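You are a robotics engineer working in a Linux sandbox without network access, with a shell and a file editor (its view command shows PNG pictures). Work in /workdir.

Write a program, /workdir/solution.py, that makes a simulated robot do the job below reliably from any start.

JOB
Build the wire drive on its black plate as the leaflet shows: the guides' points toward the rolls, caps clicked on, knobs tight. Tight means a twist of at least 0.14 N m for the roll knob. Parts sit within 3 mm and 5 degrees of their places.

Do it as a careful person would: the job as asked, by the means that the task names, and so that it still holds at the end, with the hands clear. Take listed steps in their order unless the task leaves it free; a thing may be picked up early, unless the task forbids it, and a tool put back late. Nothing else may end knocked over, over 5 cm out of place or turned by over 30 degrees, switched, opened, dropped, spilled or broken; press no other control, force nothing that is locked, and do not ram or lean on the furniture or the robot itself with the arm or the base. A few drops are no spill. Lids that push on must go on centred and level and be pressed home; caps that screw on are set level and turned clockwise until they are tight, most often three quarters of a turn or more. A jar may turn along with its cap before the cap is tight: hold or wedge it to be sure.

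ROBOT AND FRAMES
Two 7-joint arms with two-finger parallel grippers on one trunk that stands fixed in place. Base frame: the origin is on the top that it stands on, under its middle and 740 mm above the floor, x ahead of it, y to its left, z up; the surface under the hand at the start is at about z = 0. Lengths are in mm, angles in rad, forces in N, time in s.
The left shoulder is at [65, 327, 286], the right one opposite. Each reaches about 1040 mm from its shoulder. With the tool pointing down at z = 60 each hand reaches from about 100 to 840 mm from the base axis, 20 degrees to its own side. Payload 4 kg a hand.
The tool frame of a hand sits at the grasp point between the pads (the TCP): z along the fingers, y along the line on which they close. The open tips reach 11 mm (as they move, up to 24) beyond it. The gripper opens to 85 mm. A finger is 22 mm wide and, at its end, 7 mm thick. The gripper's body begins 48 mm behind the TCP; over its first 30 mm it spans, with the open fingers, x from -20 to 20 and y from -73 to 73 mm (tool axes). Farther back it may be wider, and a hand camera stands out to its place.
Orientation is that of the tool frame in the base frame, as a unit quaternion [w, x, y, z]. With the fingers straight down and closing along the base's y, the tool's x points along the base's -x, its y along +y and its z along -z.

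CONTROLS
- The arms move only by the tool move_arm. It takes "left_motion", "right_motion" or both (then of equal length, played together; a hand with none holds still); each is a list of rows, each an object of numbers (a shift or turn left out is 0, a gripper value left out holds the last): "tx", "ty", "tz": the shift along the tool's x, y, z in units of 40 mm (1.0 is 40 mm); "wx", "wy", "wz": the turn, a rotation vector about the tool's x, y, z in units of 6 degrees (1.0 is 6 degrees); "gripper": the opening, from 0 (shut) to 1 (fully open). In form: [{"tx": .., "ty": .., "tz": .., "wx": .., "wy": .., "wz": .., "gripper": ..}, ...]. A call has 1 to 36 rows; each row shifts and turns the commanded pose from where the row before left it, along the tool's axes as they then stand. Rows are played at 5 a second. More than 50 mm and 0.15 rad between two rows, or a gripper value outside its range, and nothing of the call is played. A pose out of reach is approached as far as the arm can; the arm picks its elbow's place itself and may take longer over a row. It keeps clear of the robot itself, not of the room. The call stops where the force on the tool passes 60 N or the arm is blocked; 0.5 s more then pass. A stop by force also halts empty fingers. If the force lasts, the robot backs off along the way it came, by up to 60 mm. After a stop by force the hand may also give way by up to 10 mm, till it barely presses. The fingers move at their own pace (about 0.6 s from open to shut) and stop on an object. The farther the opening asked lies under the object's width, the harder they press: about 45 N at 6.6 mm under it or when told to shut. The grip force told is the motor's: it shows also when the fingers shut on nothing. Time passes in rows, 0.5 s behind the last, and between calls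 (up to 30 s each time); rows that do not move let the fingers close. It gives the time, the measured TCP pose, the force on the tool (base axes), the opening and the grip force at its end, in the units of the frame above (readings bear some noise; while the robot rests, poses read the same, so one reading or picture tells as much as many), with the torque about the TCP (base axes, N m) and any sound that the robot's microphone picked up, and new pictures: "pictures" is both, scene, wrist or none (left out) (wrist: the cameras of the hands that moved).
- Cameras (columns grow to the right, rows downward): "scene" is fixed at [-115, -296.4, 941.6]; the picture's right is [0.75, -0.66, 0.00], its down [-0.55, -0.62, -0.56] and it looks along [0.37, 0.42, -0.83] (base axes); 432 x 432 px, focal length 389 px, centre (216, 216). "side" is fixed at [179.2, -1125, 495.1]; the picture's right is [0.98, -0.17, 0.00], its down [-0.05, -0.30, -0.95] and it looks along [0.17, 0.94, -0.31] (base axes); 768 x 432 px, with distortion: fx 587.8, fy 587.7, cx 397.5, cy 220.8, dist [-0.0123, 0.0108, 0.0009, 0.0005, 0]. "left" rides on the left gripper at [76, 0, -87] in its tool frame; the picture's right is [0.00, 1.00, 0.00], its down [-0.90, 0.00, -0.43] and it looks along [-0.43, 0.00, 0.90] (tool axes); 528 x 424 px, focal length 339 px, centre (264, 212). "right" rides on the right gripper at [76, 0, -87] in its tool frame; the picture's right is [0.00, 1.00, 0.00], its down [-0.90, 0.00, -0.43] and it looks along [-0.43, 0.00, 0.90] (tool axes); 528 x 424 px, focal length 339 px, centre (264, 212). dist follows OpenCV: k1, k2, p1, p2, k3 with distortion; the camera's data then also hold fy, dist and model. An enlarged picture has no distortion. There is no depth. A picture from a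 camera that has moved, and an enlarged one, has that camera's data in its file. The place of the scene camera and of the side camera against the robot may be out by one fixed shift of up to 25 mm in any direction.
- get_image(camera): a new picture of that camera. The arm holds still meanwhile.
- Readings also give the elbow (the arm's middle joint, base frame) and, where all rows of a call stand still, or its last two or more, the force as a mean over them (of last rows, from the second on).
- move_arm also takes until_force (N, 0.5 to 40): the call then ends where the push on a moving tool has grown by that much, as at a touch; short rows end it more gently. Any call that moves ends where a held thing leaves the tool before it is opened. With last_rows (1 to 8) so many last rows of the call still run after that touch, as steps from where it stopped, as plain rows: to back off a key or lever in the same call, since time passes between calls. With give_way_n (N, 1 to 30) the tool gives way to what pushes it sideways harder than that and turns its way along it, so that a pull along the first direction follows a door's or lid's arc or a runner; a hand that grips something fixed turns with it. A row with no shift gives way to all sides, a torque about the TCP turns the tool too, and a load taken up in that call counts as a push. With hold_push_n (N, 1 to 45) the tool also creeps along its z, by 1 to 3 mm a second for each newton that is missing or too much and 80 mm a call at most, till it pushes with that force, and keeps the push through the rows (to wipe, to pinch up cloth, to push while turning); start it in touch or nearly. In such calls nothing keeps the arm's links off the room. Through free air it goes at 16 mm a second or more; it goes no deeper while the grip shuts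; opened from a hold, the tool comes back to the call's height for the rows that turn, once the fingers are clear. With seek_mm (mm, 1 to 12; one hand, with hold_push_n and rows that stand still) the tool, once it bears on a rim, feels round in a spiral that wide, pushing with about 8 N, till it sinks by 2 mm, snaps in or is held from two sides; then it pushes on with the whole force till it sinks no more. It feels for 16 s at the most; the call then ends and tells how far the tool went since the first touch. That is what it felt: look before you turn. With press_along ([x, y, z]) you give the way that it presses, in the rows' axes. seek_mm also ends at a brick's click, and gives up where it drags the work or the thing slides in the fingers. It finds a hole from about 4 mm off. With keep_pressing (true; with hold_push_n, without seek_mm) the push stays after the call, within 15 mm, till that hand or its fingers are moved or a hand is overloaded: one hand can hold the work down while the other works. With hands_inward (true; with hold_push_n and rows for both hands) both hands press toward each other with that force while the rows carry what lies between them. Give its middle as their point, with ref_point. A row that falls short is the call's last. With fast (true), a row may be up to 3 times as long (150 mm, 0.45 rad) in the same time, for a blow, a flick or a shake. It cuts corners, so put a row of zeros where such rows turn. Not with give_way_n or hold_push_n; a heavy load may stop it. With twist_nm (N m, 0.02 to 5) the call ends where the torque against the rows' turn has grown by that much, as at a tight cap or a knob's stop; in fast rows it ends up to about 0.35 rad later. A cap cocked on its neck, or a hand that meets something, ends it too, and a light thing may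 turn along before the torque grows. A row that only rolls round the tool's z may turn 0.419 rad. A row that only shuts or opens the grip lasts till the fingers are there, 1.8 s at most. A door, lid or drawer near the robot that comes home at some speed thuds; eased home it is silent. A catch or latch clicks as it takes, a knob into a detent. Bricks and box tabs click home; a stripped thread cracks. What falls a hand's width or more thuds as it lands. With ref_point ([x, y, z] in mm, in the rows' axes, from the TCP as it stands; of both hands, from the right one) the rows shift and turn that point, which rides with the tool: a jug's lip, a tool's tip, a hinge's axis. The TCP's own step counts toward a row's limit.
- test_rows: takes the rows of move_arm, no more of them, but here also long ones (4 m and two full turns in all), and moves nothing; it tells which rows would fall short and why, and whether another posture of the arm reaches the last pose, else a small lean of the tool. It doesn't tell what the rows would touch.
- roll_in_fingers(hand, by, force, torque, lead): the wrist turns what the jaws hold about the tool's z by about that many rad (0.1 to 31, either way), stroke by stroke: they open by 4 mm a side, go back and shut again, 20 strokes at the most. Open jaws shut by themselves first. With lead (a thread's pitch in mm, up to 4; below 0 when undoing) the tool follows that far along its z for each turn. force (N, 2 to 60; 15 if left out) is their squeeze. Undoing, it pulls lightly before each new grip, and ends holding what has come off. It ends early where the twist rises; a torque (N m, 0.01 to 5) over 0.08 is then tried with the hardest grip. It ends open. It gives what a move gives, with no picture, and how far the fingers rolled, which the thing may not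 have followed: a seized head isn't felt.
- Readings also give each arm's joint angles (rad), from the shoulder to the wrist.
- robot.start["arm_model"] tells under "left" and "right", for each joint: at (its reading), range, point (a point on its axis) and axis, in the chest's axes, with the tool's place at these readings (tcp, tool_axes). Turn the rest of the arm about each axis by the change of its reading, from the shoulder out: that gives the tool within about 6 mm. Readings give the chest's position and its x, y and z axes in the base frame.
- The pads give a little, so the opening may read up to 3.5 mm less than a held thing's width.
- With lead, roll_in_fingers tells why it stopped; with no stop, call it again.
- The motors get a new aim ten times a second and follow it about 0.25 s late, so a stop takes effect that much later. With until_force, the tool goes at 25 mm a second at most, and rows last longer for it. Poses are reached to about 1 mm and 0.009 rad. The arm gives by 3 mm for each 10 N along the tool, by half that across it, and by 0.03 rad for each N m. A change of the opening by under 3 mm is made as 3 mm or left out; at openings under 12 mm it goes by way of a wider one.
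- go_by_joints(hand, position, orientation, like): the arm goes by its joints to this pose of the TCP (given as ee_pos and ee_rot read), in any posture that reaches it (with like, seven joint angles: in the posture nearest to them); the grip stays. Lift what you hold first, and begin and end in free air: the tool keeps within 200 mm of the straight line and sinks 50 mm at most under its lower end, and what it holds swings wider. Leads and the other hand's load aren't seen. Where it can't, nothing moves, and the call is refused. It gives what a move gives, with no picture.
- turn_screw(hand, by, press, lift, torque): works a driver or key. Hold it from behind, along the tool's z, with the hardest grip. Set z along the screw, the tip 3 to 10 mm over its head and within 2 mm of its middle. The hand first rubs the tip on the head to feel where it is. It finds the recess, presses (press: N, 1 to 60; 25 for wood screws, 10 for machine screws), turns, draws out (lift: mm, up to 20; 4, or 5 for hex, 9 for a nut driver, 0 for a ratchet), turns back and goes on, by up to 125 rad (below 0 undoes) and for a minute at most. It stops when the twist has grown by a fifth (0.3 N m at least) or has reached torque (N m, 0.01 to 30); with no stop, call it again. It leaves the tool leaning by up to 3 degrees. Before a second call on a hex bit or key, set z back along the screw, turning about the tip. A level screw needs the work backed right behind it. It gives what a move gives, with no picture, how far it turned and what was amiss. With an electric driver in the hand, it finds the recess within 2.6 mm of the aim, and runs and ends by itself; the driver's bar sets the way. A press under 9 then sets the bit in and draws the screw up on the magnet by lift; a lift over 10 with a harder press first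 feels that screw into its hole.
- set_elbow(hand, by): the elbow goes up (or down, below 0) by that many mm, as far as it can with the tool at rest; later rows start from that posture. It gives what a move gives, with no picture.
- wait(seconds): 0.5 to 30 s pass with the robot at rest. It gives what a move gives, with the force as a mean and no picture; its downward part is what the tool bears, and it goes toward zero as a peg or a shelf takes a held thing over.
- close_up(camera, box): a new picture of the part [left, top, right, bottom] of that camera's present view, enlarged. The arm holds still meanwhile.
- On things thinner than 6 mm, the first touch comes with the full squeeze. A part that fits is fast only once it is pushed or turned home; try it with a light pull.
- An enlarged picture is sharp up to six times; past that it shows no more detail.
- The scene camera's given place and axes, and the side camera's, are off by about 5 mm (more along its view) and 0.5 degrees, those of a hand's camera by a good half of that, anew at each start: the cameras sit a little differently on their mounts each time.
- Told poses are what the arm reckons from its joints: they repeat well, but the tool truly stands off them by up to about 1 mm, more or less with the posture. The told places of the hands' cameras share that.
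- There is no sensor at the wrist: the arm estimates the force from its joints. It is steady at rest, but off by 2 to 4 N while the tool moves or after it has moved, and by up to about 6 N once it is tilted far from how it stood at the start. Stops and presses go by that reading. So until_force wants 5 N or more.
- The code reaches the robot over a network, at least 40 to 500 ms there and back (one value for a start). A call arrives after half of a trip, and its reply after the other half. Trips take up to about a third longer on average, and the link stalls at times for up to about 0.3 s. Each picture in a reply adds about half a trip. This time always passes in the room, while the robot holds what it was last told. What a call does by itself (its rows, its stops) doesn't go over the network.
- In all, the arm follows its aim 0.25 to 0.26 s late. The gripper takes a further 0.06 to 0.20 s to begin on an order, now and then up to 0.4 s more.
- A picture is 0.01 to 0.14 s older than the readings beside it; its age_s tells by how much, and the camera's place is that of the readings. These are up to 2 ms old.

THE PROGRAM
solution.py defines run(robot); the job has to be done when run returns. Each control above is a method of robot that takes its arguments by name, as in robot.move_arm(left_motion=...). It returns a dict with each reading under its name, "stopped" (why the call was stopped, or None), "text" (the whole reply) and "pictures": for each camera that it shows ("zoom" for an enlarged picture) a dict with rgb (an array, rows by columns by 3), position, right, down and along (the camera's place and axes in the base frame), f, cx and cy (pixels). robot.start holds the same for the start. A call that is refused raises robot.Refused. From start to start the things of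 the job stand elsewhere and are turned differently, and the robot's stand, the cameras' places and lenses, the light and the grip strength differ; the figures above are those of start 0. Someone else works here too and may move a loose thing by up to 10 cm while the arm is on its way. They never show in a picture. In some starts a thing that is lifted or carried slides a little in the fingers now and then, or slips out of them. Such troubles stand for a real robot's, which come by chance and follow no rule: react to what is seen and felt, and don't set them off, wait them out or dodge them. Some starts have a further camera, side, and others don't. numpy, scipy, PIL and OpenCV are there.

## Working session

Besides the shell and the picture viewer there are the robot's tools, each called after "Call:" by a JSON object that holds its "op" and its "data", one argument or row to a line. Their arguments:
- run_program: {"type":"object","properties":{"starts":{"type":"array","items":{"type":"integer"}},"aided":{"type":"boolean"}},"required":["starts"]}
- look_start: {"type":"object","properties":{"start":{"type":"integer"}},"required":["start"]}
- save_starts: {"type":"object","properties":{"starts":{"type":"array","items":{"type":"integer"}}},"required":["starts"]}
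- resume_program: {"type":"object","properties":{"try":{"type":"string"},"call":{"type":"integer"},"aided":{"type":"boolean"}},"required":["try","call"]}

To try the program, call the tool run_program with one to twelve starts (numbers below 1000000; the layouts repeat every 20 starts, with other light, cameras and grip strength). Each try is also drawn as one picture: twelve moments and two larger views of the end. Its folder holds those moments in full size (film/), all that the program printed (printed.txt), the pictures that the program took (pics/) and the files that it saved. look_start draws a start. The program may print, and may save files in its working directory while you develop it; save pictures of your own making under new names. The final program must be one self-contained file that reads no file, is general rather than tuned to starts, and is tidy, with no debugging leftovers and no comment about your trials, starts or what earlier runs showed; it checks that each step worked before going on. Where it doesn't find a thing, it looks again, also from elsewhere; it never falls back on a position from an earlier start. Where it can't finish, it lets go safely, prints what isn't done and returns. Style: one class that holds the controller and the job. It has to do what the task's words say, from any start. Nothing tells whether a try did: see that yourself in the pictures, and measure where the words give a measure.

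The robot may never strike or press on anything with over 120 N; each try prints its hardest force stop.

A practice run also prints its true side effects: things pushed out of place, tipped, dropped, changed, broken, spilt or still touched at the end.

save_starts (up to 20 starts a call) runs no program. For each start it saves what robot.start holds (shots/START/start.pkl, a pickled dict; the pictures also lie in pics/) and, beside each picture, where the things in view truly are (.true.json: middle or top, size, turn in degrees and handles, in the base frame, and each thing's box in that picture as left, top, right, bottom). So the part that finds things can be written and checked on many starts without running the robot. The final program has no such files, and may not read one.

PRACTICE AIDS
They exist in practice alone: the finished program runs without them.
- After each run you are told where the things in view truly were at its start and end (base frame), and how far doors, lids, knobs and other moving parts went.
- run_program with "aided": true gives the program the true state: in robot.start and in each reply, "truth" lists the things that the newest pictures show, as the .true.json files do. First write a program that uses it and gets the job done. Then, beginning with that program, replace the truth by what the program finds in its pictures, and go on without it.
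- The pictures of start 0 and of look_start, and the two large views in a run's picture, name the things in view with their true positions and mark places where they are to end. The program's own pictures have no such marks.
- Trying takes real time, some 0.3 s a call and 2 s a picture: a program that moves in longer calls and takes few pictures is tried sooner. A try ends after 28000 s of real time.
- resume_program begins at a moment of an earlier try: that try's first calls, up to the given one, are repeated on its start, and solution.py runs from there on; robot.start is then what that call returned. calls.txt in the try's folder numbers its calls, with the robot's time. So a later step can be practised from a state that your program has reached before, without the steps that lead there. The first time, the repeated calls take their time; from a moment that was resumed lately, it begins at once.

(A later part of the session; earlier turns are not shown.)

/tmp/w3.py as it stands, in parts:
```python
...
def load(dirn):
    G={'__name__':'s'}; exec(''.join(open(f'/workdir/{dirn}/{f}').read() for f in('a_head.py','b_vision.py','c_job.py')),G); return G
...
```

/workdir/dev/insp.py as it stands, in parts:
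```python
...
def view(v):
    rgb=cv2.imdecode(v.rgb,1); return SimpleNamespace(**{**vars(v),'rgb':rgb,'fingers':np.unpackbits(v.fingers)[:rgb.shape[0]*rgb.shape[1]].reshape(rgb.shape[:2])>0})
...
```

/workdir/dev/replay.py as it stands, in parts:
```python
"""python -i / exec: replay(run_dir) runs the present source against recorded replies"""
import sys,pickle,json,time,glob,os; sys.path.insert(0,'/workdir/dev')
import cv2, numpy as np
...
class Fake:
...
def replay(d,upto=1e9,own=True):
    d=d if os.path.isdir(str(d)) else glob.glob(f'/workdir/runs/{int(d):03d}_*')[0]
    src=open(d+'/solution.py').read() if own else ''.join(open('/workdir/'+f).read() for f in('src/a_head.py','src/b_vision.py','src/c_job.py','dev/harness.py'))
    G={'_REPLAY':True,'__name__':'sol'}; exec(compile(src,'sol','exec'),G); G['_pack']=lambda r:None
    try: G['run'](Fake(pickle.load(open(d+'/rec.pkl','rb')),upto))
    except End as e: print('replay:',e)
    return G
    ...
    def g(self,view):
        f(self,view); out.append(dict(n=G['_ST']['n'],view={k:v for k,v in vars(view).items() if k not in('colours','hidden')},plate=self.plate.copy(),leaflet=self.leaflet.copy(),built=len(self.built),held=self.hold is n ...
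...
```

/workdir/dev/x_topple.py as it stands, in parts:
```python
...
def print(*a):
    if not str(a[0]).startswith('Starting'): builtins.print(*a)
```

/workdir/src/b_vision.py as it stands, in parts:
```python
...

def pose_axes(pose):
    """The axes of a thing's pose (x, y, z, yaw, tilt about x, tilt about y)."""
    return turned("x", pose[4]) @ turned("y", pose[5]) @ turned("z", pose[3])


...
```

```bash
cd /workdir && f() { awk -v a=$2 -v b=$3 '$1>=a && $1<=b' runs/051_start$1/log.txt | grep -v "> get_\|> clos" | sed 's/ j -\?[0-9].*[0-9] \({\|$\)/ \1/' | cut -c1-170; }; f 156 60 74; echo; f 149 215 275
```

```text
  60  127.1       > move l 4 {'until_force': 12} [540.6 196.8 36.2] F [-0.4 -1.2 0.3] w 31.7 
  61  128.5       > move l 1  [540.6 196.8 36.1] F [-0.3 -1.4 0.2] w 21.6 
  62  130.1       > move l 4  [540.7 196.2 106.3] F [-0.1 -0.1 -1.6] w 21.6 
  62  130.1       = H(drive gear,[-0.41  0.   36.1 ],l0.3,t9.6,w21.6)
  62  130.1     = H(drive gear,[-0.41  0.   36.1 ],l0.3,t9.6,w21.6)
  62  130.1   FIT drive gear
  62  130.1     LINE_UP drive gear
  62  130.1       TRAVEL P(342.1,-10.4,144.1,y80.4,l0.3)
  63  133.3         > move l 12  [342.1 -10.7 143.3] F [-0.3 0.9 -1.0] w 21.6 
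  64  133.3       MEASURE_HOLD view
  65  133.3         fit_edges drive gear [ -0.09   0.17 -36.1    9.59   0.    -0.29] d [-0.5   0.17 -0.   -0.01  0.   -0.04] share 0.98
  65  133.3         fit_edges drive gear [  0.41   0.16 -36.61   9.62   0.    -0.58] d [-0.01  0.16  0.99  0.03  0.   -0.32] share 0.98
  65  133.3         = H(drive gear,[ 0.09  0.17 36.1 ],l0.3,t9.6,w21.6)
  65  133.3       LOCATE_PLATE view
  65  133.3         fit_edges plate [375.92  -9.31  50.   -90.04   0.     0.  ] d [-0.05  0.9   0.   -0.01] share 0.82
  65  133.3         = [-0.05  0.9   0.   -0.01]
  65  133.3       = P(342.3,-9.0,86.1,y80.4,l0.3)
  65  133.3     PUSH_HOME P(342.3,-9.0,86.1,y80.4,l0.3) drive gear
  66  135.7       > move l 3  [342.7 -8.7 127.1] F [-0.6 0.0 -2.0] w 21.6 
  67  137.1       > move l 3  [342.4 -9.8 122.2] F [-0.3 -0.2 -2.8] w 21.6 
  68  144.3       > move l 36 {'until_force': 5} [342.2 -9.4 88.3] F [0.9 -2.2 -2.5] w 21.6 {'stopped': 'stopped in row 32 (left hand): the force on the tool changed by a
  69  146.7       > move l 8 {'hold_push_n': 12} [342.2 -9.7 86.0] F [-2.0 0.1 10.1] w 21.6 
  69  146.7       = True
  70  148.3     > move l 1  [342.2 -9.4 86.1] F [0.5 -0.2 0.0] w 30.0 
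  71  149.9     > move l 4  [342.6 -8.6 141.9] F [0.7 -1.0 -0.7] w 30.0 
  71  149.9     CONFIRM drive gear
  73  149.9       fit_edges drive gear [342.25  -9.7   50.09 -87.14   0.     0.  ] d [-0.52 -0.12  0.09  2.89  0.    0.  ] share 0.89
  73  149.9       = False
  73  149.9     !! the drive gear doesn't sit as it should
  73  149.9   RECOVER drive gear
  74  152.2     > move l 3  [342.2 -9.2 165.2] F [-0.5 -0.2 0.0] w 30.0 
  74  152.2     LOOK_ROUND
  74  152.2       TRAVEL P(343.2,20.5,229.0,y90.0,l25.0)

 215  430.6       fit_edges plain roll [415.27  24.85  60.16 -90.14   0.     0.  ] d [-0.02 -0.18  0.16  0.    0.    0.  ] share 0.96
 215  430.6       = True
 215  430.6 INSTALL right plain roll
 215  430.6   PICK plain roll G(27.7,<plain roll [ 514.4 -383.8]>,right,P(514.4,-383.8,25.4,y-300.0,l0.0),40,50)
 216  434.1     > move l 8  [415.5 25.4 344.9] F [-0.5 0.2 -0.1] w 47.7 
 217  440.3     > go_b l 0  [250.2 539.7 345.1] F [0.7 -1.0 0.5] w 47.7 
 218  441.5     > move r 1  [250.0 -539.6 345.0] F [0.8 -0.5 0.6] w 49.6 
 218  441.5     TRAVEL P(514.4,-383.8,95.4,y-300.0,l0.0)
 219  450.3       > go_b r 0  [514.6 -383.8 344.6] F [0.3 -1.4 0.5] w 49.6 
 220  452.9       > move r 9  [514.9 -384.6 96.1] F [0.3 -1.8 0.8] w 49.6 
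 220  452.9     INSPECT <plain roll [ 514.4 -383.8]>
 222  452.9       fit_edges plain roll [ 513.22 -383.68    0.08    0.      0.      0.  ] d [0.13 0.44 0.08 0.   0.   0.  ] share 0.95
 222  452.9       = [True <plain roll [ 513.2 -383.7]>]
 222  452.9     GRASP G(29.3,<plain roll [ 513.2 -383.7]>,right,P(513.2,-383.7,25.4,y-300.0,l0.0),40,50)
 222  452.9       TRAVEL P(513.2,-383.7,95.4,y-300.0,l0.0)
 223  455.4         > move r 3  [513.9 -383.4 95.1] F [0.5 -2.0 0.5] w 49.6 
 224  459.3       > move r 4 {'until_force': 12} [513.3 -383.7 25.7] F [0.4 -0.8 1.2] w 49.6 
 225  461.2       > move r 1  [513.4 -383.6 25.8] F [0.4 -0.8 1.4] w 39.9 
 226  462.7       > move r 4  [513.0 -383.2 95.8] F [0.7 -0.8 0.5] w 0.0 {'stopped': 'stopped in row 4 (right hand): the held thing left the tool; the comma'}
 227  464.1       > move r 1  [513.0 -383.2 95.7] F [0.8 -0.9 0.6] w 48.3 
 227  464.1       !! the plain roll slipped out of the fingers
 227  464.1     !! the plain roll slipped out of the fingers
 227  464.1   RECOVER plain roll
 228  465.7     > move r 4  [513.0 -383.0 165.2] F [0.4 -0.8 0.7] w 48.3 
 228  465.7     LOOK_ROUND
 228  465.7       TRAVEL P(527.0,-357.2,228.8,y-300.0,l25.0)
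 229  467.9         > move r 7  [526.6 -357.1 229.0] F [1.3 0.4 1.3] w 48.3 
 230  467.9   PICK plain roll G(28.9,<plain roll [ 523.8 -388.8]>,right,P(523.8,-388.8,25.4,y-300.0,l0.0),40,50)
 230  467.9     TRAVEL P(523.8,-388.8,95.4,y-300.0,l0.0)
 231  470.9       > move r 8  [523.8 -389.1 95.4] F [0.5 -0.6 0.9] w 48.3 
 231  470.9     INSPECT <plain roll [ 523.8 -388.8]>
 233  470.9       fit_edges plain roll [ 524.15 -389.03    0.11    0.      0.      0.  ] d [0.25 0.43 0.11 0.   0.   0.  ] share 0.96
 233  470.9       = [True <plain roll [ 524.1 -389. ]>]
 233  470.9     GRASP G(29.3,<plain roll [ 524.1 -389. ]>,right,P(524.1,-389.0,25.4,y-300.0,l0.0),40,50)
 233  470.9       TRAVEL P(524.1,-389.0,95.4,y-300.0,l0.0)
 234  473.3         > move r 3  [524.3 -388.7 95.1] F [0.6 -1.0 0.6] w 48.3 
 235  477.3       > move r 4 {'until_force': 12} [524.1 -389.0 25.0] F [1.0 0.1 0.3] w 48.3 
 236  479.0       > move r 1  [524.2 -389.0 25.2] F [0.9 0.0 0.4] w 39.7 
 237  480.4       > move r 4  [523.3 -388.9 96.1] F [-0.3 -0.1 -0.5] w 17.6 {'stopped': 'stopped in row 4 (right hand): the held thing left the tool; the comma'}
 238  481.8       > move r 1  [523.3 -388.9 96.0] F [-0.4 -0.3 -0.7] w 48.1 
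 238  481.8       !! the plain roll slipped out of the fingers
 238  481.8     !! the plain roll slipped out of the fingers
 238  481.8   RECOVER plain roll
 239  483.3     > move r 4  [523.4 -389.2 165.1] F [1.2 -1.2 1.0] w 48.1 
 239  483.3     LOOK_ROUND
 239  483.3       TRAVEL P(537.4,-363.4,228.8,y-300.0,l25.0)
 240  485.5         > move r 7  [537.6 -362.4 229.4] F [0.4 0.3 1.5] w 48.1 
 241  485.5   PICK plain roll G(28.9,<plain roll [ 528.  -392.1]>,right,P(528.0,-392.1,25.4,y-300.0,l0.0),40,50)
 241  485.5     TRAVEL P(528.0,-392.1,95.4,y-300.0,l0.0)
 242  488.4       > move r 8  [526.9 -393.6 95.3] F [0.1 -0.1 0.3] w 48.1 
 242  488.4     INSPECT <plain roll [ 528.  -392.1]>
 244  488.4       fit_edges plain roll [ 528.22 -392.82    0.11    0.      0.      0.  ] d [-0.2   0.45  0.11  0.    0.    0.  ] share 0.98
 244  488.4       = [True <plain roll [ 528.2 -392.8]>]
 244  488.4     GRASP G(29.3,<plain roll [ 528.2 -392.8]>,right,P(528.2,-392.8,25.4,y-300.0,l0.0),40,50)
 244  488.4       TRAVEL P(528.2,-392.8,95.4,y-300.0,l0.0)
 245  490.9         > move r 3  [529.2 -392.1 95.0] F [0.5 0.2 0.6] w 48.1 
 246  494.9       > move r 4 {'until_force': 12} [527.9 -393.1 25.5] F [0.5 -0.2 -0.2] w 48.1 
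 247  496.8       > move r 1  [528.0 -393.1 25.6] F [0.5 -0.2 -0.2] w 39.9 
 248  498.4       > move r 4  [527.8 -392.2 95.4] F [0.2 -1.8 -0.8] w 39.9 
 248  498.4       = H(plain roll,[-0.37 -0.   25.6 ],l0.0,t300.0,w39.9)
 248  498.4     = H(plain roll,[-0.37 -0.   25.6 ],l0.0,t300.0,w39.9)
 248  498.4   FIT right plain roll
 248  498.4     LINE_UP right plain roll
 248  498.4       TRAVEL P(414.9,-45.0,133.6,y-180.1,l0.0)
 249  500.0         > move r 19  [526.1 -292.9 105.6] F [1.3 0.0 0.4] w 0.0 {'stopped': 'stopped in row 5 (right hand): the held thing left the tool; the comma'}
 250  501.4       > move r 1  [526.0 -292.8 105.2] F [1.5 0.1 0.3] w 48.3 
 250  501.4       !! the plain roll slipped out of the fingers
 250  501.4     !! the plain roll slipped out of the fingers
 250  501.4   RECOVER plain roll
 251  503.0     > move r 4  [526.0 -292.6 165.7] F [0.3 -0.2 0.5] w 48.3 
 251  503.0     LOOK_ROUND
 251  503.0       TRAVEL P(525.2,-263.2,228.8,y-270.0,l25.0)
 252  505.2         > move r 7  [525.7 -263.4 228.9] F [-0.2 -0.2 1.1] w 48.3 
 253  505.2   PICK plain roll G(28.9,<plain roll [ 528.4 -328.4]>,right,P(528.4,-328.4,25.4,y-270.0,l0.0),40,50)
 253  505.2     TRAVEL P(528.4,-328.4,95.4,y-270.0,l0.0)
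 254  508.3       > move r 9  [528.3 -328.4 95.0] F [-0.3 0.0 1.0] w 48.3 
 254  508.3     INSPECT <plain roll [ 528.4 -328.4]>
 256  508.3       fit_edges plain roll [ 528.81 -328.43    0.13    0.      0.      0.  ] d [-0.3   0.31  0.13  0.    0.    0.  ] share 0.97
 256  508.3       = [True <plain roll [ 528.8 -328.4]>]
 256  508.3     GRASP G(29.3,<plain roll [ 528.8 -328.4]>,right,P(528.8,-328.4,25.4,y-270.0,l0.0),40,50)
 256  508.3       TRAVEL P(528.8,-328.4,95.4,y-270.0,l0.0)
 257  510.7         > move r 3  [528.6 -327.5 95.3] F [-0.2 -0.1 0.8] w 48.3 
 258  514.7       > move r 4 {'until_force': 12} [528.1 -328.7 25.1] F [0.0 -0.1 0.5] w 48.3 
 259  515.9       > move r 1  [528.2 -328.7 25.3] F [-0.2 -0.3 0.4] w 39.7 
 260  517.5       > move r 4  [528.7 -328.6 95.6] F [0.5 0.1 -0.8] w 39.3 
 260  517.5       = H(plain roll,[-0.38 -0.   25.3 ],l0.2,t270.0,w39.7)
 260  517.5     = H(plain roll,[-0.38 -0.   25.3 ],l0.2,t270.0,w39.7)
 260  517.5   FIT right plain roll
 260  517.5     LINE_UP right plain roll
 260  517.5       TRAVEL P(414.8,-45.0,133.3,y-180.1,l0.2)
 261  519.3         > move r 15  [512.7 -228.3 108.6] F [-0.2 0.1 -0.1] w 0.0 {'stopped': 'stopped in row 5 (right hand): the held thing left the tool; the comma'}
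 262  520.8       > move r 1  [512.7 -228.1 108.4] F [0.0 -0.1 -0.1] w 48.1 
 262  520.8       !! the plain roll slipped out of the fingers
 262  520.8     !! the plain roll slipped out of the fingers
 262  520.8   RECOVER plain roll
 263  522.3     > move r 4  [512.7 -228.1 165.7] F [0.5 0.3 -0.1] w 48.1 
 263  522.3     LOOK_ROUND
 263  522.3       TRAVEL P(497.4,-203.0,228.8,y-240.0,l25.0)
 264  524.5         > move r 7  [497.7 -203.5 229.0] F [1.1 1.2 0.3] w 48.1 
 265  524.5   PICK plain roll G(28.9,<plain roll [ 529.3 -264.5]>,right,P(529.3,-264.5,25.4,y-240.0,l0.0),40,50)
 265  524.5     TRAVEL P(529.3,-264.5,95.4,y-240.0,l0.0)
 266  527.7       > move r 9  [528.5 -264.4 94.8] F [0.9 -0.3 -0.2] w 48.1 
 266  527.7     INSPECT <plain roll [ 529.3 -264.5]>
 268  527.7       fit_edges plain roll [ 529.47 -263.79    0.04    0.      0.      0.  ] d [-0.3  -0.2   0.04  0.    0.    0.  ] share 0.98
 268  527.7       = [True <plain roll [ 529.5 -263.8]>]
 268  527.7     GRASP G(29.3,<plain roll [ 529.5 -263.8]>,right,P(529.5,-263.8,25.4,y-240.0,l0.0),40,50)
 268  527.7       TRAVEL P(529.5,-263.8,95.4,y-240.0,l0.0)
 269  530.1         > move r 3  [529.1 -263.6 94.6] F [0.4 -0.3 -0.1] w 48.1 
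 270  534.1       > move r 4 {'until_force': 12} [530.1 -264.1 26.1] F [0.9 -0.5 1.1] w 48.1 
 271  536.1       > move r 1  [530.2 -264.1 26.4] F [1.2 -0.3 1.4] w 39.9 
 272  537.7       > move r 4  [528.7 -264.4 94.8] F [1.0 -0.3 -0.6] w 39.9 
 272  537.7       = H(plain roll,[-0.61  0.   26.4 ],l-0.0,t240.0,w39.9)
 272  537.7     = H(plain roll,[-0.61  0.   26.4 ],l-0.0,t240.0,w39.9)
 272  537.7   FIT right plain roll
 272  537.7     LINE_UP right plain roll
 272  537.7       TRAVEL P(415.2,-45.0,134.4,y-180.1,l-0.0)
 273  540.7         > move r 11  [416.0 -44.3 134.9] F [1.4 -0.7 -0.7] w 39.9 
 274  540.7       MEASURE_HOLD view
 275  540.7         fit_edges plain roll [  0.56  -0.33 -26.36 240.     0.     0.08] d [-0.05 -0.33  0.04  0.    0.    0.04] share 0.97
 275  540.7         fit_edges plain roll [  0.6   -0.38 -26.42 240.     0.     0.22] d [-0.01  0.22  1.48  0.    0.    0.18] share 0.97
 275  540.7         = H(plain roll,[-0.56 -0.33 26.36],l-0.1,t240.0,w39.9)
 275  540.7       LOCATE_PLATE view
 275  540.7         fit_edges plate [375.74  -9.71  50.   -90.15   0.     0.  ] d [-0.37  0.17  0.   -0.01] share 0.97
 275  540.7         = [-0.37  0.17  0.   -0.01]
 275  540.7       = P(414.7,-45.1,86.4,y-180.1,l-0.1)
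 275  540.7     PUSH_HOME P(414.7,-45.1,86.4,y-180.1,l-0.1) right plain roll
```

```bash
cd /workdir && python3 - <<'E'
import sys,io,contextlib
sys.path.insert(0,'/workdir/dev')
from replay import *
with contextlib.redirect_stdout(io.StringIO()): G=replay('/workdir/runs/051_start156',upto=74)
f=G['_FITS'][-1]; v=f['views'][0]; print(f['name'],f['state'][:4])
ims=[]
for yaw in (-90.04,f['state'][3]):
    im=cv2.resize(v.rgb[...,::-1].copy(),None,fx=3,fy=3,interpolation=cv2.INTER_CUBIC)
    pose=f['state'][:6].copy(); pose[3]=yaw
    P=G['project'](v,np.array([(*c,24) for c in G['SQUARE']])@G['pose_axes'](pose).T+pose[:3])*3
    cv2.polylines(im,[np.round(P*8).astype(np.int32)],True,(0,0,255),1,cv2.LINE_AA,3)
    c=P.mean(0).astype(int); ims.append(im[c[1]-300:c[1]+300,c[0]-300:c[0]+300])
cv2.imwrite('/tmp/g.png',np.hstack(ims))
E
f() { awk -v a=$2 -v b=$3 '$1>=a && $1<=b' runs/051_start$1/log.txt | grep -v "> get_\|> clos" | sed 's/ j -\?[0-9].*[0-9] \({\|$\)/ \1/' | cut -c1-170; }; f 153 275 290; echo; f 157 128 235 | grep -v "> move\|> go_b\|TRAVEL\|> wait\|> set_"
```

```text
drive gear [342.25  -9.7   50.09 -87.14]
 275  533.2       > move l 4 {'until_force': 12} [456.8 243.1 51.4] F [0.5 1.6 1.1] w 26.0 
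 276  534.3       > move l 1  [456.9 243.1 51.6] F [0.6 1.7 1.5] w 16.0 
 277  535.7       > move l 4  [456.9 242.9 120.3] F [0.9 1.4 -2.5] w 16.0 
 277  535.7       = H(inlet guide,[ 0.24 -0.   51.6 ],l-0.3,t180.0,w16.0)
 277  535.7     = H(inlet guide,[ 0.24 -0.   51.6 ],l-0.3,t180.0,w16.0)
 277  535.7   FIT inlet guide
 277  535.7     LINE_UP inlet guide
 277  535.7       TRAVEL P(393.4,165.2,159.6,y90.0,l-0.3)
 278  539.1         > move l 14  [393.8 164.8 160.0] F [0.8 0.5 -1.6] w 16.0 
 279  539.1       MEASURE_HOLD view
 280  539.1         fit_edges inlet guide [ -0.32  -0.24 -51.6  180.     0.     0.33] d [-0.07 -0.24  0.    0.    0.   -0.  ] share 0.53
 280  539.1         fit_edges inlet guide [ -0.28  -0.51 -56.32 180.     0.     0.3 ] d [-0.01  0.09  0.53  0.    0.   -0.04] share 0.68
 280  539.1         fit_edges inlet guide [ -1.15  -0.1  -51.39 180.     0.    -5.  ] d [-0.05 -0.1   0.05  0.    0.    0.67] share 0.72
 280  539.1         = H(inlet guide,[ 0.32 -0.24 51.6 ],l-0.3,t180.0,w16.0)
 280  539.1       LOCATE_PLATE view
 280  539.1         fit_edges plate [376.39  90.11  50.   -89.93   0.     0.  ] d [ 0.9  -0.25  0.    0.03] share 0.93
 280  539.1         = [ 0.9  -0.25  0.    0.03]
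 280  539.1       = P(394.1,165.1,101.6,y90.1,l-0.3)
 280  539.1     PUSH_HOME P(394.1,165.1,101.6,y90.1,l-0.3) inlet guide
 281  540.7       > move l 3  [393.5 165.2 123.8] F [-1.9 1.6 -0.1] w 16.0 
 282  541.9       > move l 3  [394.5 164.8 118.7] F [-0.5 1.4 -0.7] w 16.0 
 283  546.2       > move l 24 {'until_force': 5} [394.0 165.9 106.0] F [0.5 3.1 1.1] w 16.0 {'stopped': 'stopped in row 19 (left hand): the force on the tool changed by a
 284  547.5       > move l 4 {'hold_push_n': 8} [394.0 165.7 105.8] F [0.1 4.3 7.8] w 16.0 
 285  564.3       > move l 4 {'hold_push_n': 8, 'seek_mm': 2.5} [394.8 166.2 105.6] F [-2.5 -3.1 5.0] w 16.0 {'the left tool went since the first touch': [0.8, 0.5, -0.3]
 285  564.3         TEXT [t: 564.3 the left tool went since the first touch: [0.8, 0.5, -0.3]]
 285  564.3       ROCK
 286  570.3         > move l 27 {'hold_push_n': 8, 'ref_point': [0.19662218161551195, -0.23977043268490317, 30.59812018664285]} [395.1 167.0 105.6] F [-1.6 -3.3 6.4] w 16
 286  570.3       = False
 287  571.6     > move l 4  [393.6 167.3 160.2] F [0.9 1.7 -3.5] w 16.0 
 287  571.6     !! the inlet guide doesn't go in
 287  571.6   RECOVER inlet guide
 288  572.8     > move l 3  [394.3 167.2 164.7] F [-0.4 -0.5 -4.2] w 16.0 
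 288  572.8     PUT_DOWN
 288  572.8       TRAVEL P(399.8,260.0,121.6,y90.0,l-0.3)
 289  574.4         > move l 5  [399.1 259.6 121.7] F [0.0 -0.8 0.2] w 16.0 
 290  574.4       MEASURE_HOLD view

 128  241.7       fit_edges roll gear [314.31  24.42  49.9  -90.03   0.     0.  ] d [-0.04  0.23 -0.1   0.    0.    0.  ] share 0.87
 128  241.7       = True
 128  241.7 INSTALL back right gear
 128  241.7   PICK roll gear G(11.7,<roll gear [154.1 328.9]>,right,P(157.1,325.9,38.6,y-225.0,l-22.0),21.8,31.8)
 132  261.7     INSPECT <roll gear [154.1 328.9]>
 134  261.7       fit_edges roll gear [156.16 325.09  -0.08   0.     0.     0.  ] d [-0.23 -0.29 -0.08  0.    0.    0.  ] share 0.99
 134  261.7       fit_edges knob [159.83 325.97   0.     0.     0.     0.  ] d [-0.16  0.59  0.    0.    0.    0.  ] share 0.49
 134  261.7       = [True <roll gear [156.2 325.1]>]
 134  261.7     GRASP G(13.5,<roll gear [156.2 325.1]>,right,P(159.2,322.1,38.6,y-225.0,l-22.0),21.8,31.8)
 139  272.1       = None
 139  272.1     !! the fingers missed the roll gear
 139  272.1   RECOVER roll gear
 140  273.6     LOOK_ROUND
 140  273.6     SEARCH_PLATE roll gear
 150  293.4       = []
 150  293.4   PICK roll gear G(29.1,<knob [393.7 -75.9]>,right,P(393.7,-75.9,40.5,y-225.0,l0.0),25,35)
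 152  322.5     INSPECT <knob [393.7 -75.9]>
 154  322.5       fit_edges roll gear [401.7  -84.29  -0.02   0.     0.     0.  ] d [ 0.1  -0.05 -0.02  0.    0.    0.  ] share 0.72
 154  322.5       fit_edges knob [393.24 -76.48  -0.06   0.     0.     0.  ] d [ 0.04 -0.04 -0.06  0.    0.    0.  ] share 0.92
 154  322.5       = [True <knob [393.2 -76.5]>]
 154  322.5     !! what was taken for a roll gear is a knob
 154  322.5   RECOVER roll gear
 155  324.9     LOOK_ROUND
 157  327.0     SEARCH_PLATE roll gear
 168  348.6       = []
 168  348.6   PICK roll gear G(27.8,<knob [ 475.6 -297.1]>,right,P(475.6,-297.1,40.5,y-255.0,l0.0),25,35)
 170  380.0     INSPECT <knob [ 475.6 -297.1]>
 172  380.0       fit_edges roll gear [ 478.83 -307.93    0.      0.      0.      0.  ] d [0.13 0.05 0.   0.   0.   0.  ] share 0.72
 172  380.0       fit_edges knob [ 475.72 -296.81   -0.08    0.      0.      0.  ] d [ 0.02 -0.23 -0.08  0.    0.    0.  ] share 0.94
 172  380.0       = [True <knob [ 475.7 -296.8]>]
 172  380.0     !! what was taken for a roll gear is a knob
 172  380.0   RECOVER roll gear
 173  382.4     LOOK_ROUND
 175  384.6     SEARCH_PLATE roll gear
 185  404.9       = []
 185  404.9   PICK roll gear G(-15.3,<knob [375.4 -13.7]>,right,P(375.4,-13.7,40.5,y-180.0,l0.0),25,35)
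 187  433.9     INSPECT <knob [375.4 -13.7]>
 189  433.9       fit_edges roll gear [382.58  -5.74   0.01   0.     0.     0.  ] d [-0.01  0.21  0.01  0.    0.    0.  ] share 0.58
 189  433.9       fit_edges knob [378.86 -14.39  -0.02   0.     0.     0.  ] d [-0.13 -0.04 -0.02  0.    0.    0.  ] share 0.55
 189  433.9       tumbled roll gear [377.49 -10.81   0.87 -81.1    0.61   0.65] tilt 105.70 evidence 19.24
 189  433.9       tumbled knob [374.3  -10.19  -0.08 -89.35  -0.96   0.08] tilt 104.04 evidence 18.04
 189  433.9       = [True <roll gear [377.5 -10.8] T106/0>]
 189  433.9     !! there is no room round the roll gear
 189  433.9   RECOVER roll gear
 190  457.0     LOOK_ROUND
 192  459.1   PICK roll gear G(-0.2,<roll gear [377.5 -10.8]>,left,P(377.5,-10.8,36.2,y180.0,l0.0),21.8,31.8)
 196  477.6     INSPECT <roll gear [377.5 -10.8]>
 198  477.6       fit_edges roll gear [382.7   -5.1    0.02   0.     0.     0.  ] d [-0.19  0.31  0.02  0.    0.    0.  ] share 0.29
 198  477.6       fit_edges knob [378.56 -13.9   -0.01   0.     0.     0.  ] d [-0.13 -0.09 -0.01  0.    0.    0.  ] share 0.33
 198  477.6       tumbled roll gear [376.73  -9.15   1.14 -88.64   1.43   0.84] tilt 106.45 evidence 14.16
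 198  477.6       tumbled knob [383.68  -9.66  -0.4  -90.5   -3.05   0.04] tilt 101.95 evidence 13.95
 198  477.6       = [True <roll gear [376.7  -9.1] T106/0>]
 198  477.6     !! there is no room round the roll gear
 198  477.6   RECOVER roll gear
 199  498.5     LOOK_ROUND
 201  500.6   PICK roll gear G(-9.4,<roll gear [376.7  -9.1]>,left,P(376.7,-9.1,36.2,y0.0,l0.0),21.8,31.8)
 202  508.0     INSPECT <roll gear [376.7  -9.1]>
 204  508.0       fit_edges roll gear [389.46 -15.27  -0.02   0.     0.     0.  ] d [-0.47 -0.12 -0.02  0.    0.    0.  ] share 0.22
 204  508.0       fit_edges knob [385.98  -6.53  -0.     0.     0.     0.  ] d [-0.35  0.22 -0.    0.    0.    0.  ] share 0.17
 204  508.0       tumbled roll gear [372.42 -22.61  -0.27  90.17  -1.18   0.21] tilt 91.18 evidence 8.39
 204  508.0       tumbled knob [369.61  -7.23   0.43  -0.46   0.04  -1.72] tilt 73.28 evidence 10.50
 204  508.0       = [False <knob [ 475.7 -296.8]>]
 204  508.0     !! the roll gear isn't where it was seen
 204  508.0   RECOVER roll gear
 205  527.2     LOOK_ROUND
 208  531.1     SEARCH_PLATE roll gear
 218  547.2       = []
 218  547.2   SEARCH roll gear
 222  581.0     = [<outlet guide [288.8 375.6]> <inlet guide [255.5 252.9]> <plain roll [ 136.  -116.9]> <grooved roll [131.9  17.3]> <grooved roll [ 190.8 -187.3]> <cap 
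 222  581.0   PICK roll gear G(14.7,<roll gear [216. 401.]>,right,P(216.0,396.7,38.6,y-90.0,l22.0),21.8,31.8)
 226  594.9     INSPECT <roll gear [216. 401.]>
 228  594.9       fit_edges roll gear [217.29 400.5    0.05   0.     0.     0.  ] d [-0.33  0.05  0.05  0.    0.    0.  ] share 0.98
 228  594.9       fit_edges knob [217.77 394.69   0.01   0.     0.     0.  ] d [0.14 0.24 0.01 0.   0.   0.  ] share 0.84
 228  594.9       = [True <roll gear [217.3 400.5]>]
 228  594.9     GRASP G(16.5,<roll gear [217.3 400.5]>,right,P(217.3,396.3,38.6,y-90.0,l22.0),21.8,31.8)
 232  603.6       = H(roll gear,[-10.65  -0.    37.54],l22.0,t90.0,w22.1)
 232  603.6     = H(roll gear,[-10.65  -0.    37.54],l22.0,t90.0,w22.1)
 232  603.6   PUT_DOWN
 234  608.4     MEASURE_HOLD view
 235  608.4       fit_edges roll gear [ 10.54   0.49 -37.56  90.     0.   -22.02] d [-0.12  0.49 -0.01  0.    0.   -0.01] share 0.86
 235  608.4       fit_edges roll gear [ 11.23   0.56 -39.11  90.     0.   -21.61] d [ 0.01 -0.04 -0.17  0.    0.    0.41] share 0.96
 235  608.4       = H(roll gear,[-10.54   0.49  37.56],l22.0,t90.0,w22.1)
```

View /tmp/g.png

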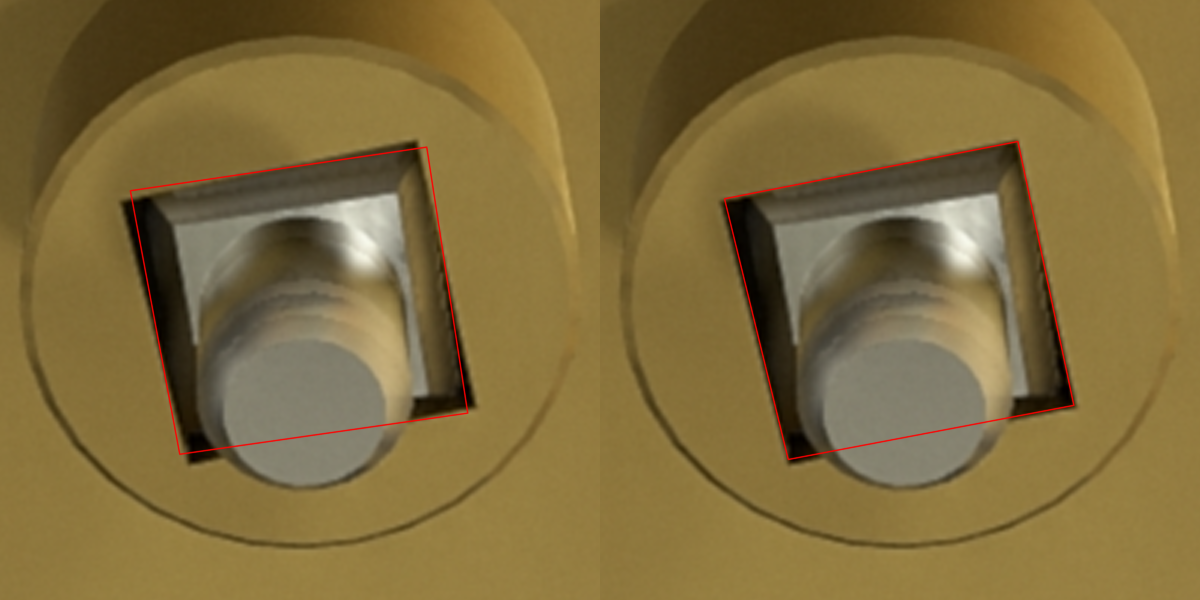

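```bash
cd /workdir && python3 - <<'E'
import sys,io,contextlib
sys.path.insert(0,'/workdir/dev')
from replay import *
d='/workdir/runs/051_start157'
G={'_REPLAY':True,'__name__':'sol'}; exec(compile(open(d+'/solution.py').read(),'sol','exec'),G); G['_pack']=lambda r:None
C=G['WireDriveBuilder']; f=C.take_stock; ims=[]
def g(self,view):
    f(self,view)
    for name,foot,score in G['loose_parts'](view,self.sought):
        if np.linalg.norm(foot[:2]-[376,-12])<30:
            print(G['_ST']['n'],name,foot,score,self.sought)
            im=view.rgb[...,::-1].copy(); im[view.hidden]=im[view.hidden]*0.7+np.array([0,0,70])
            cv2.circle(im,tuple(G['project'](view,foot).astype(int)),5,(0,255,0),1); ims.append(im)
C.take_stock=g
try: G['run'](Fake(pickle.load(open(d+'/rec.pkl','rb')),189))
except End: pass
cv2.imwrite('/tmp/g.png',np.hstack(ims[:3]))
E
```

```text
51 knob [375.4  -13.75   0.  ] 0.5160946986719167 None
Starting over with the back right gear: the fingers missed the roll gear.
Starting over with the back right gear: what was taken for a roll gear is a knob.
Starting over with the back right gear: what was taken for a roll gear is a knob.
Starting over with the back right gear: there is no room round the roll gear.
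```

View /tmp/g.png

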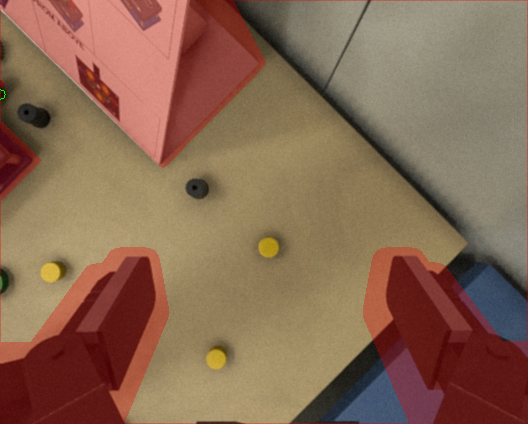

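```bash
cd /workdir; ls; wc -l src/*; grep -n "def " src/c_job.py
```

```text
__pycache__
data
dev
pics
runs
shots
solution.py
src
start0
trials.txt
  334 src/a_head.py
  560 src/b_vision.py
  743 src/c_job.py
 1637 total
11:    def __init__(self, robot):
34:    def tool(self, hand=None):
39:    def pose(self):
48:    def opening(self):
53:    def fittings(self):
62:    def distances(self, points, skip=None):
87:    def room(self, poses, opening, skip=None, laden=False):
100:    def slack(self, hand, pose):
108:    def rows(self, path):
119:    def play(self, rows, **options):
123:    def follow(self, path, **options):
131:    def glide(self, goal, **options):
134:    def creep(self, pose, start, end):
139:    def set_opening(self, width):
142:    def raise_elbow(self):
145:    def by_joints(self, goal):
157:    def swing(self, goal):
170:    def way_to(self, goal):
184:    def travel(self, goal):
199:    def park(self):
202:    def use(self, hand):
209:    def view_of(self, picture):
219:    def look(self):
231:    def zoom(self, view, point, span):
239:    def view_pose(self, point, distance, yaw, lean):
244:    def hidden_in(self, view):
261:    def take_stock(self, view):
284:    def forget(self, part):
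288:    def note(self, part):
292:    def scan(self, x, y, yaw):
298:    def survey(self):
322:    def circle_plate(self):
335:    def calibrate(self):
346:    def in_sight(self, part, hand, pose):
352:    def grip_at(self, part, hand, yaw, lean):
376:    def grip_on(self, part, hands=SIDES):
390:    def inspect(self, part):
406:    def best_grip(self, name):
413:    def approach(self, grip):
422:    def pick(self, name, plan):
440:    def grasp(self, grip):
461:    def look_round(self):
469:    def search_plate(self, name):
479:    def search(self, name):
497:    def check_hold(self):
504:    def carry(self, pose, height):
512:    def measure_hold(self, view):
524:    def release(self):
528:    def free_spot(self):
550:    def put_down(self):
565:    def seats(self, place):
578:    def locate_plate(self, view):
583:    def line_up(self, place):
597:    def push_home(self, home, place):
616:    def rock(self):
622:    def click_on(self):
628:    def roll(self, way):
638:    def screw_down(self):
645:    def confirm(self, place):
658:    def fit(self, place):
675:    def clear(self, place):
686:    def recover(self, name):
702:    def install(self, place):
725:    def build(self):
742:def run(robot):
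```

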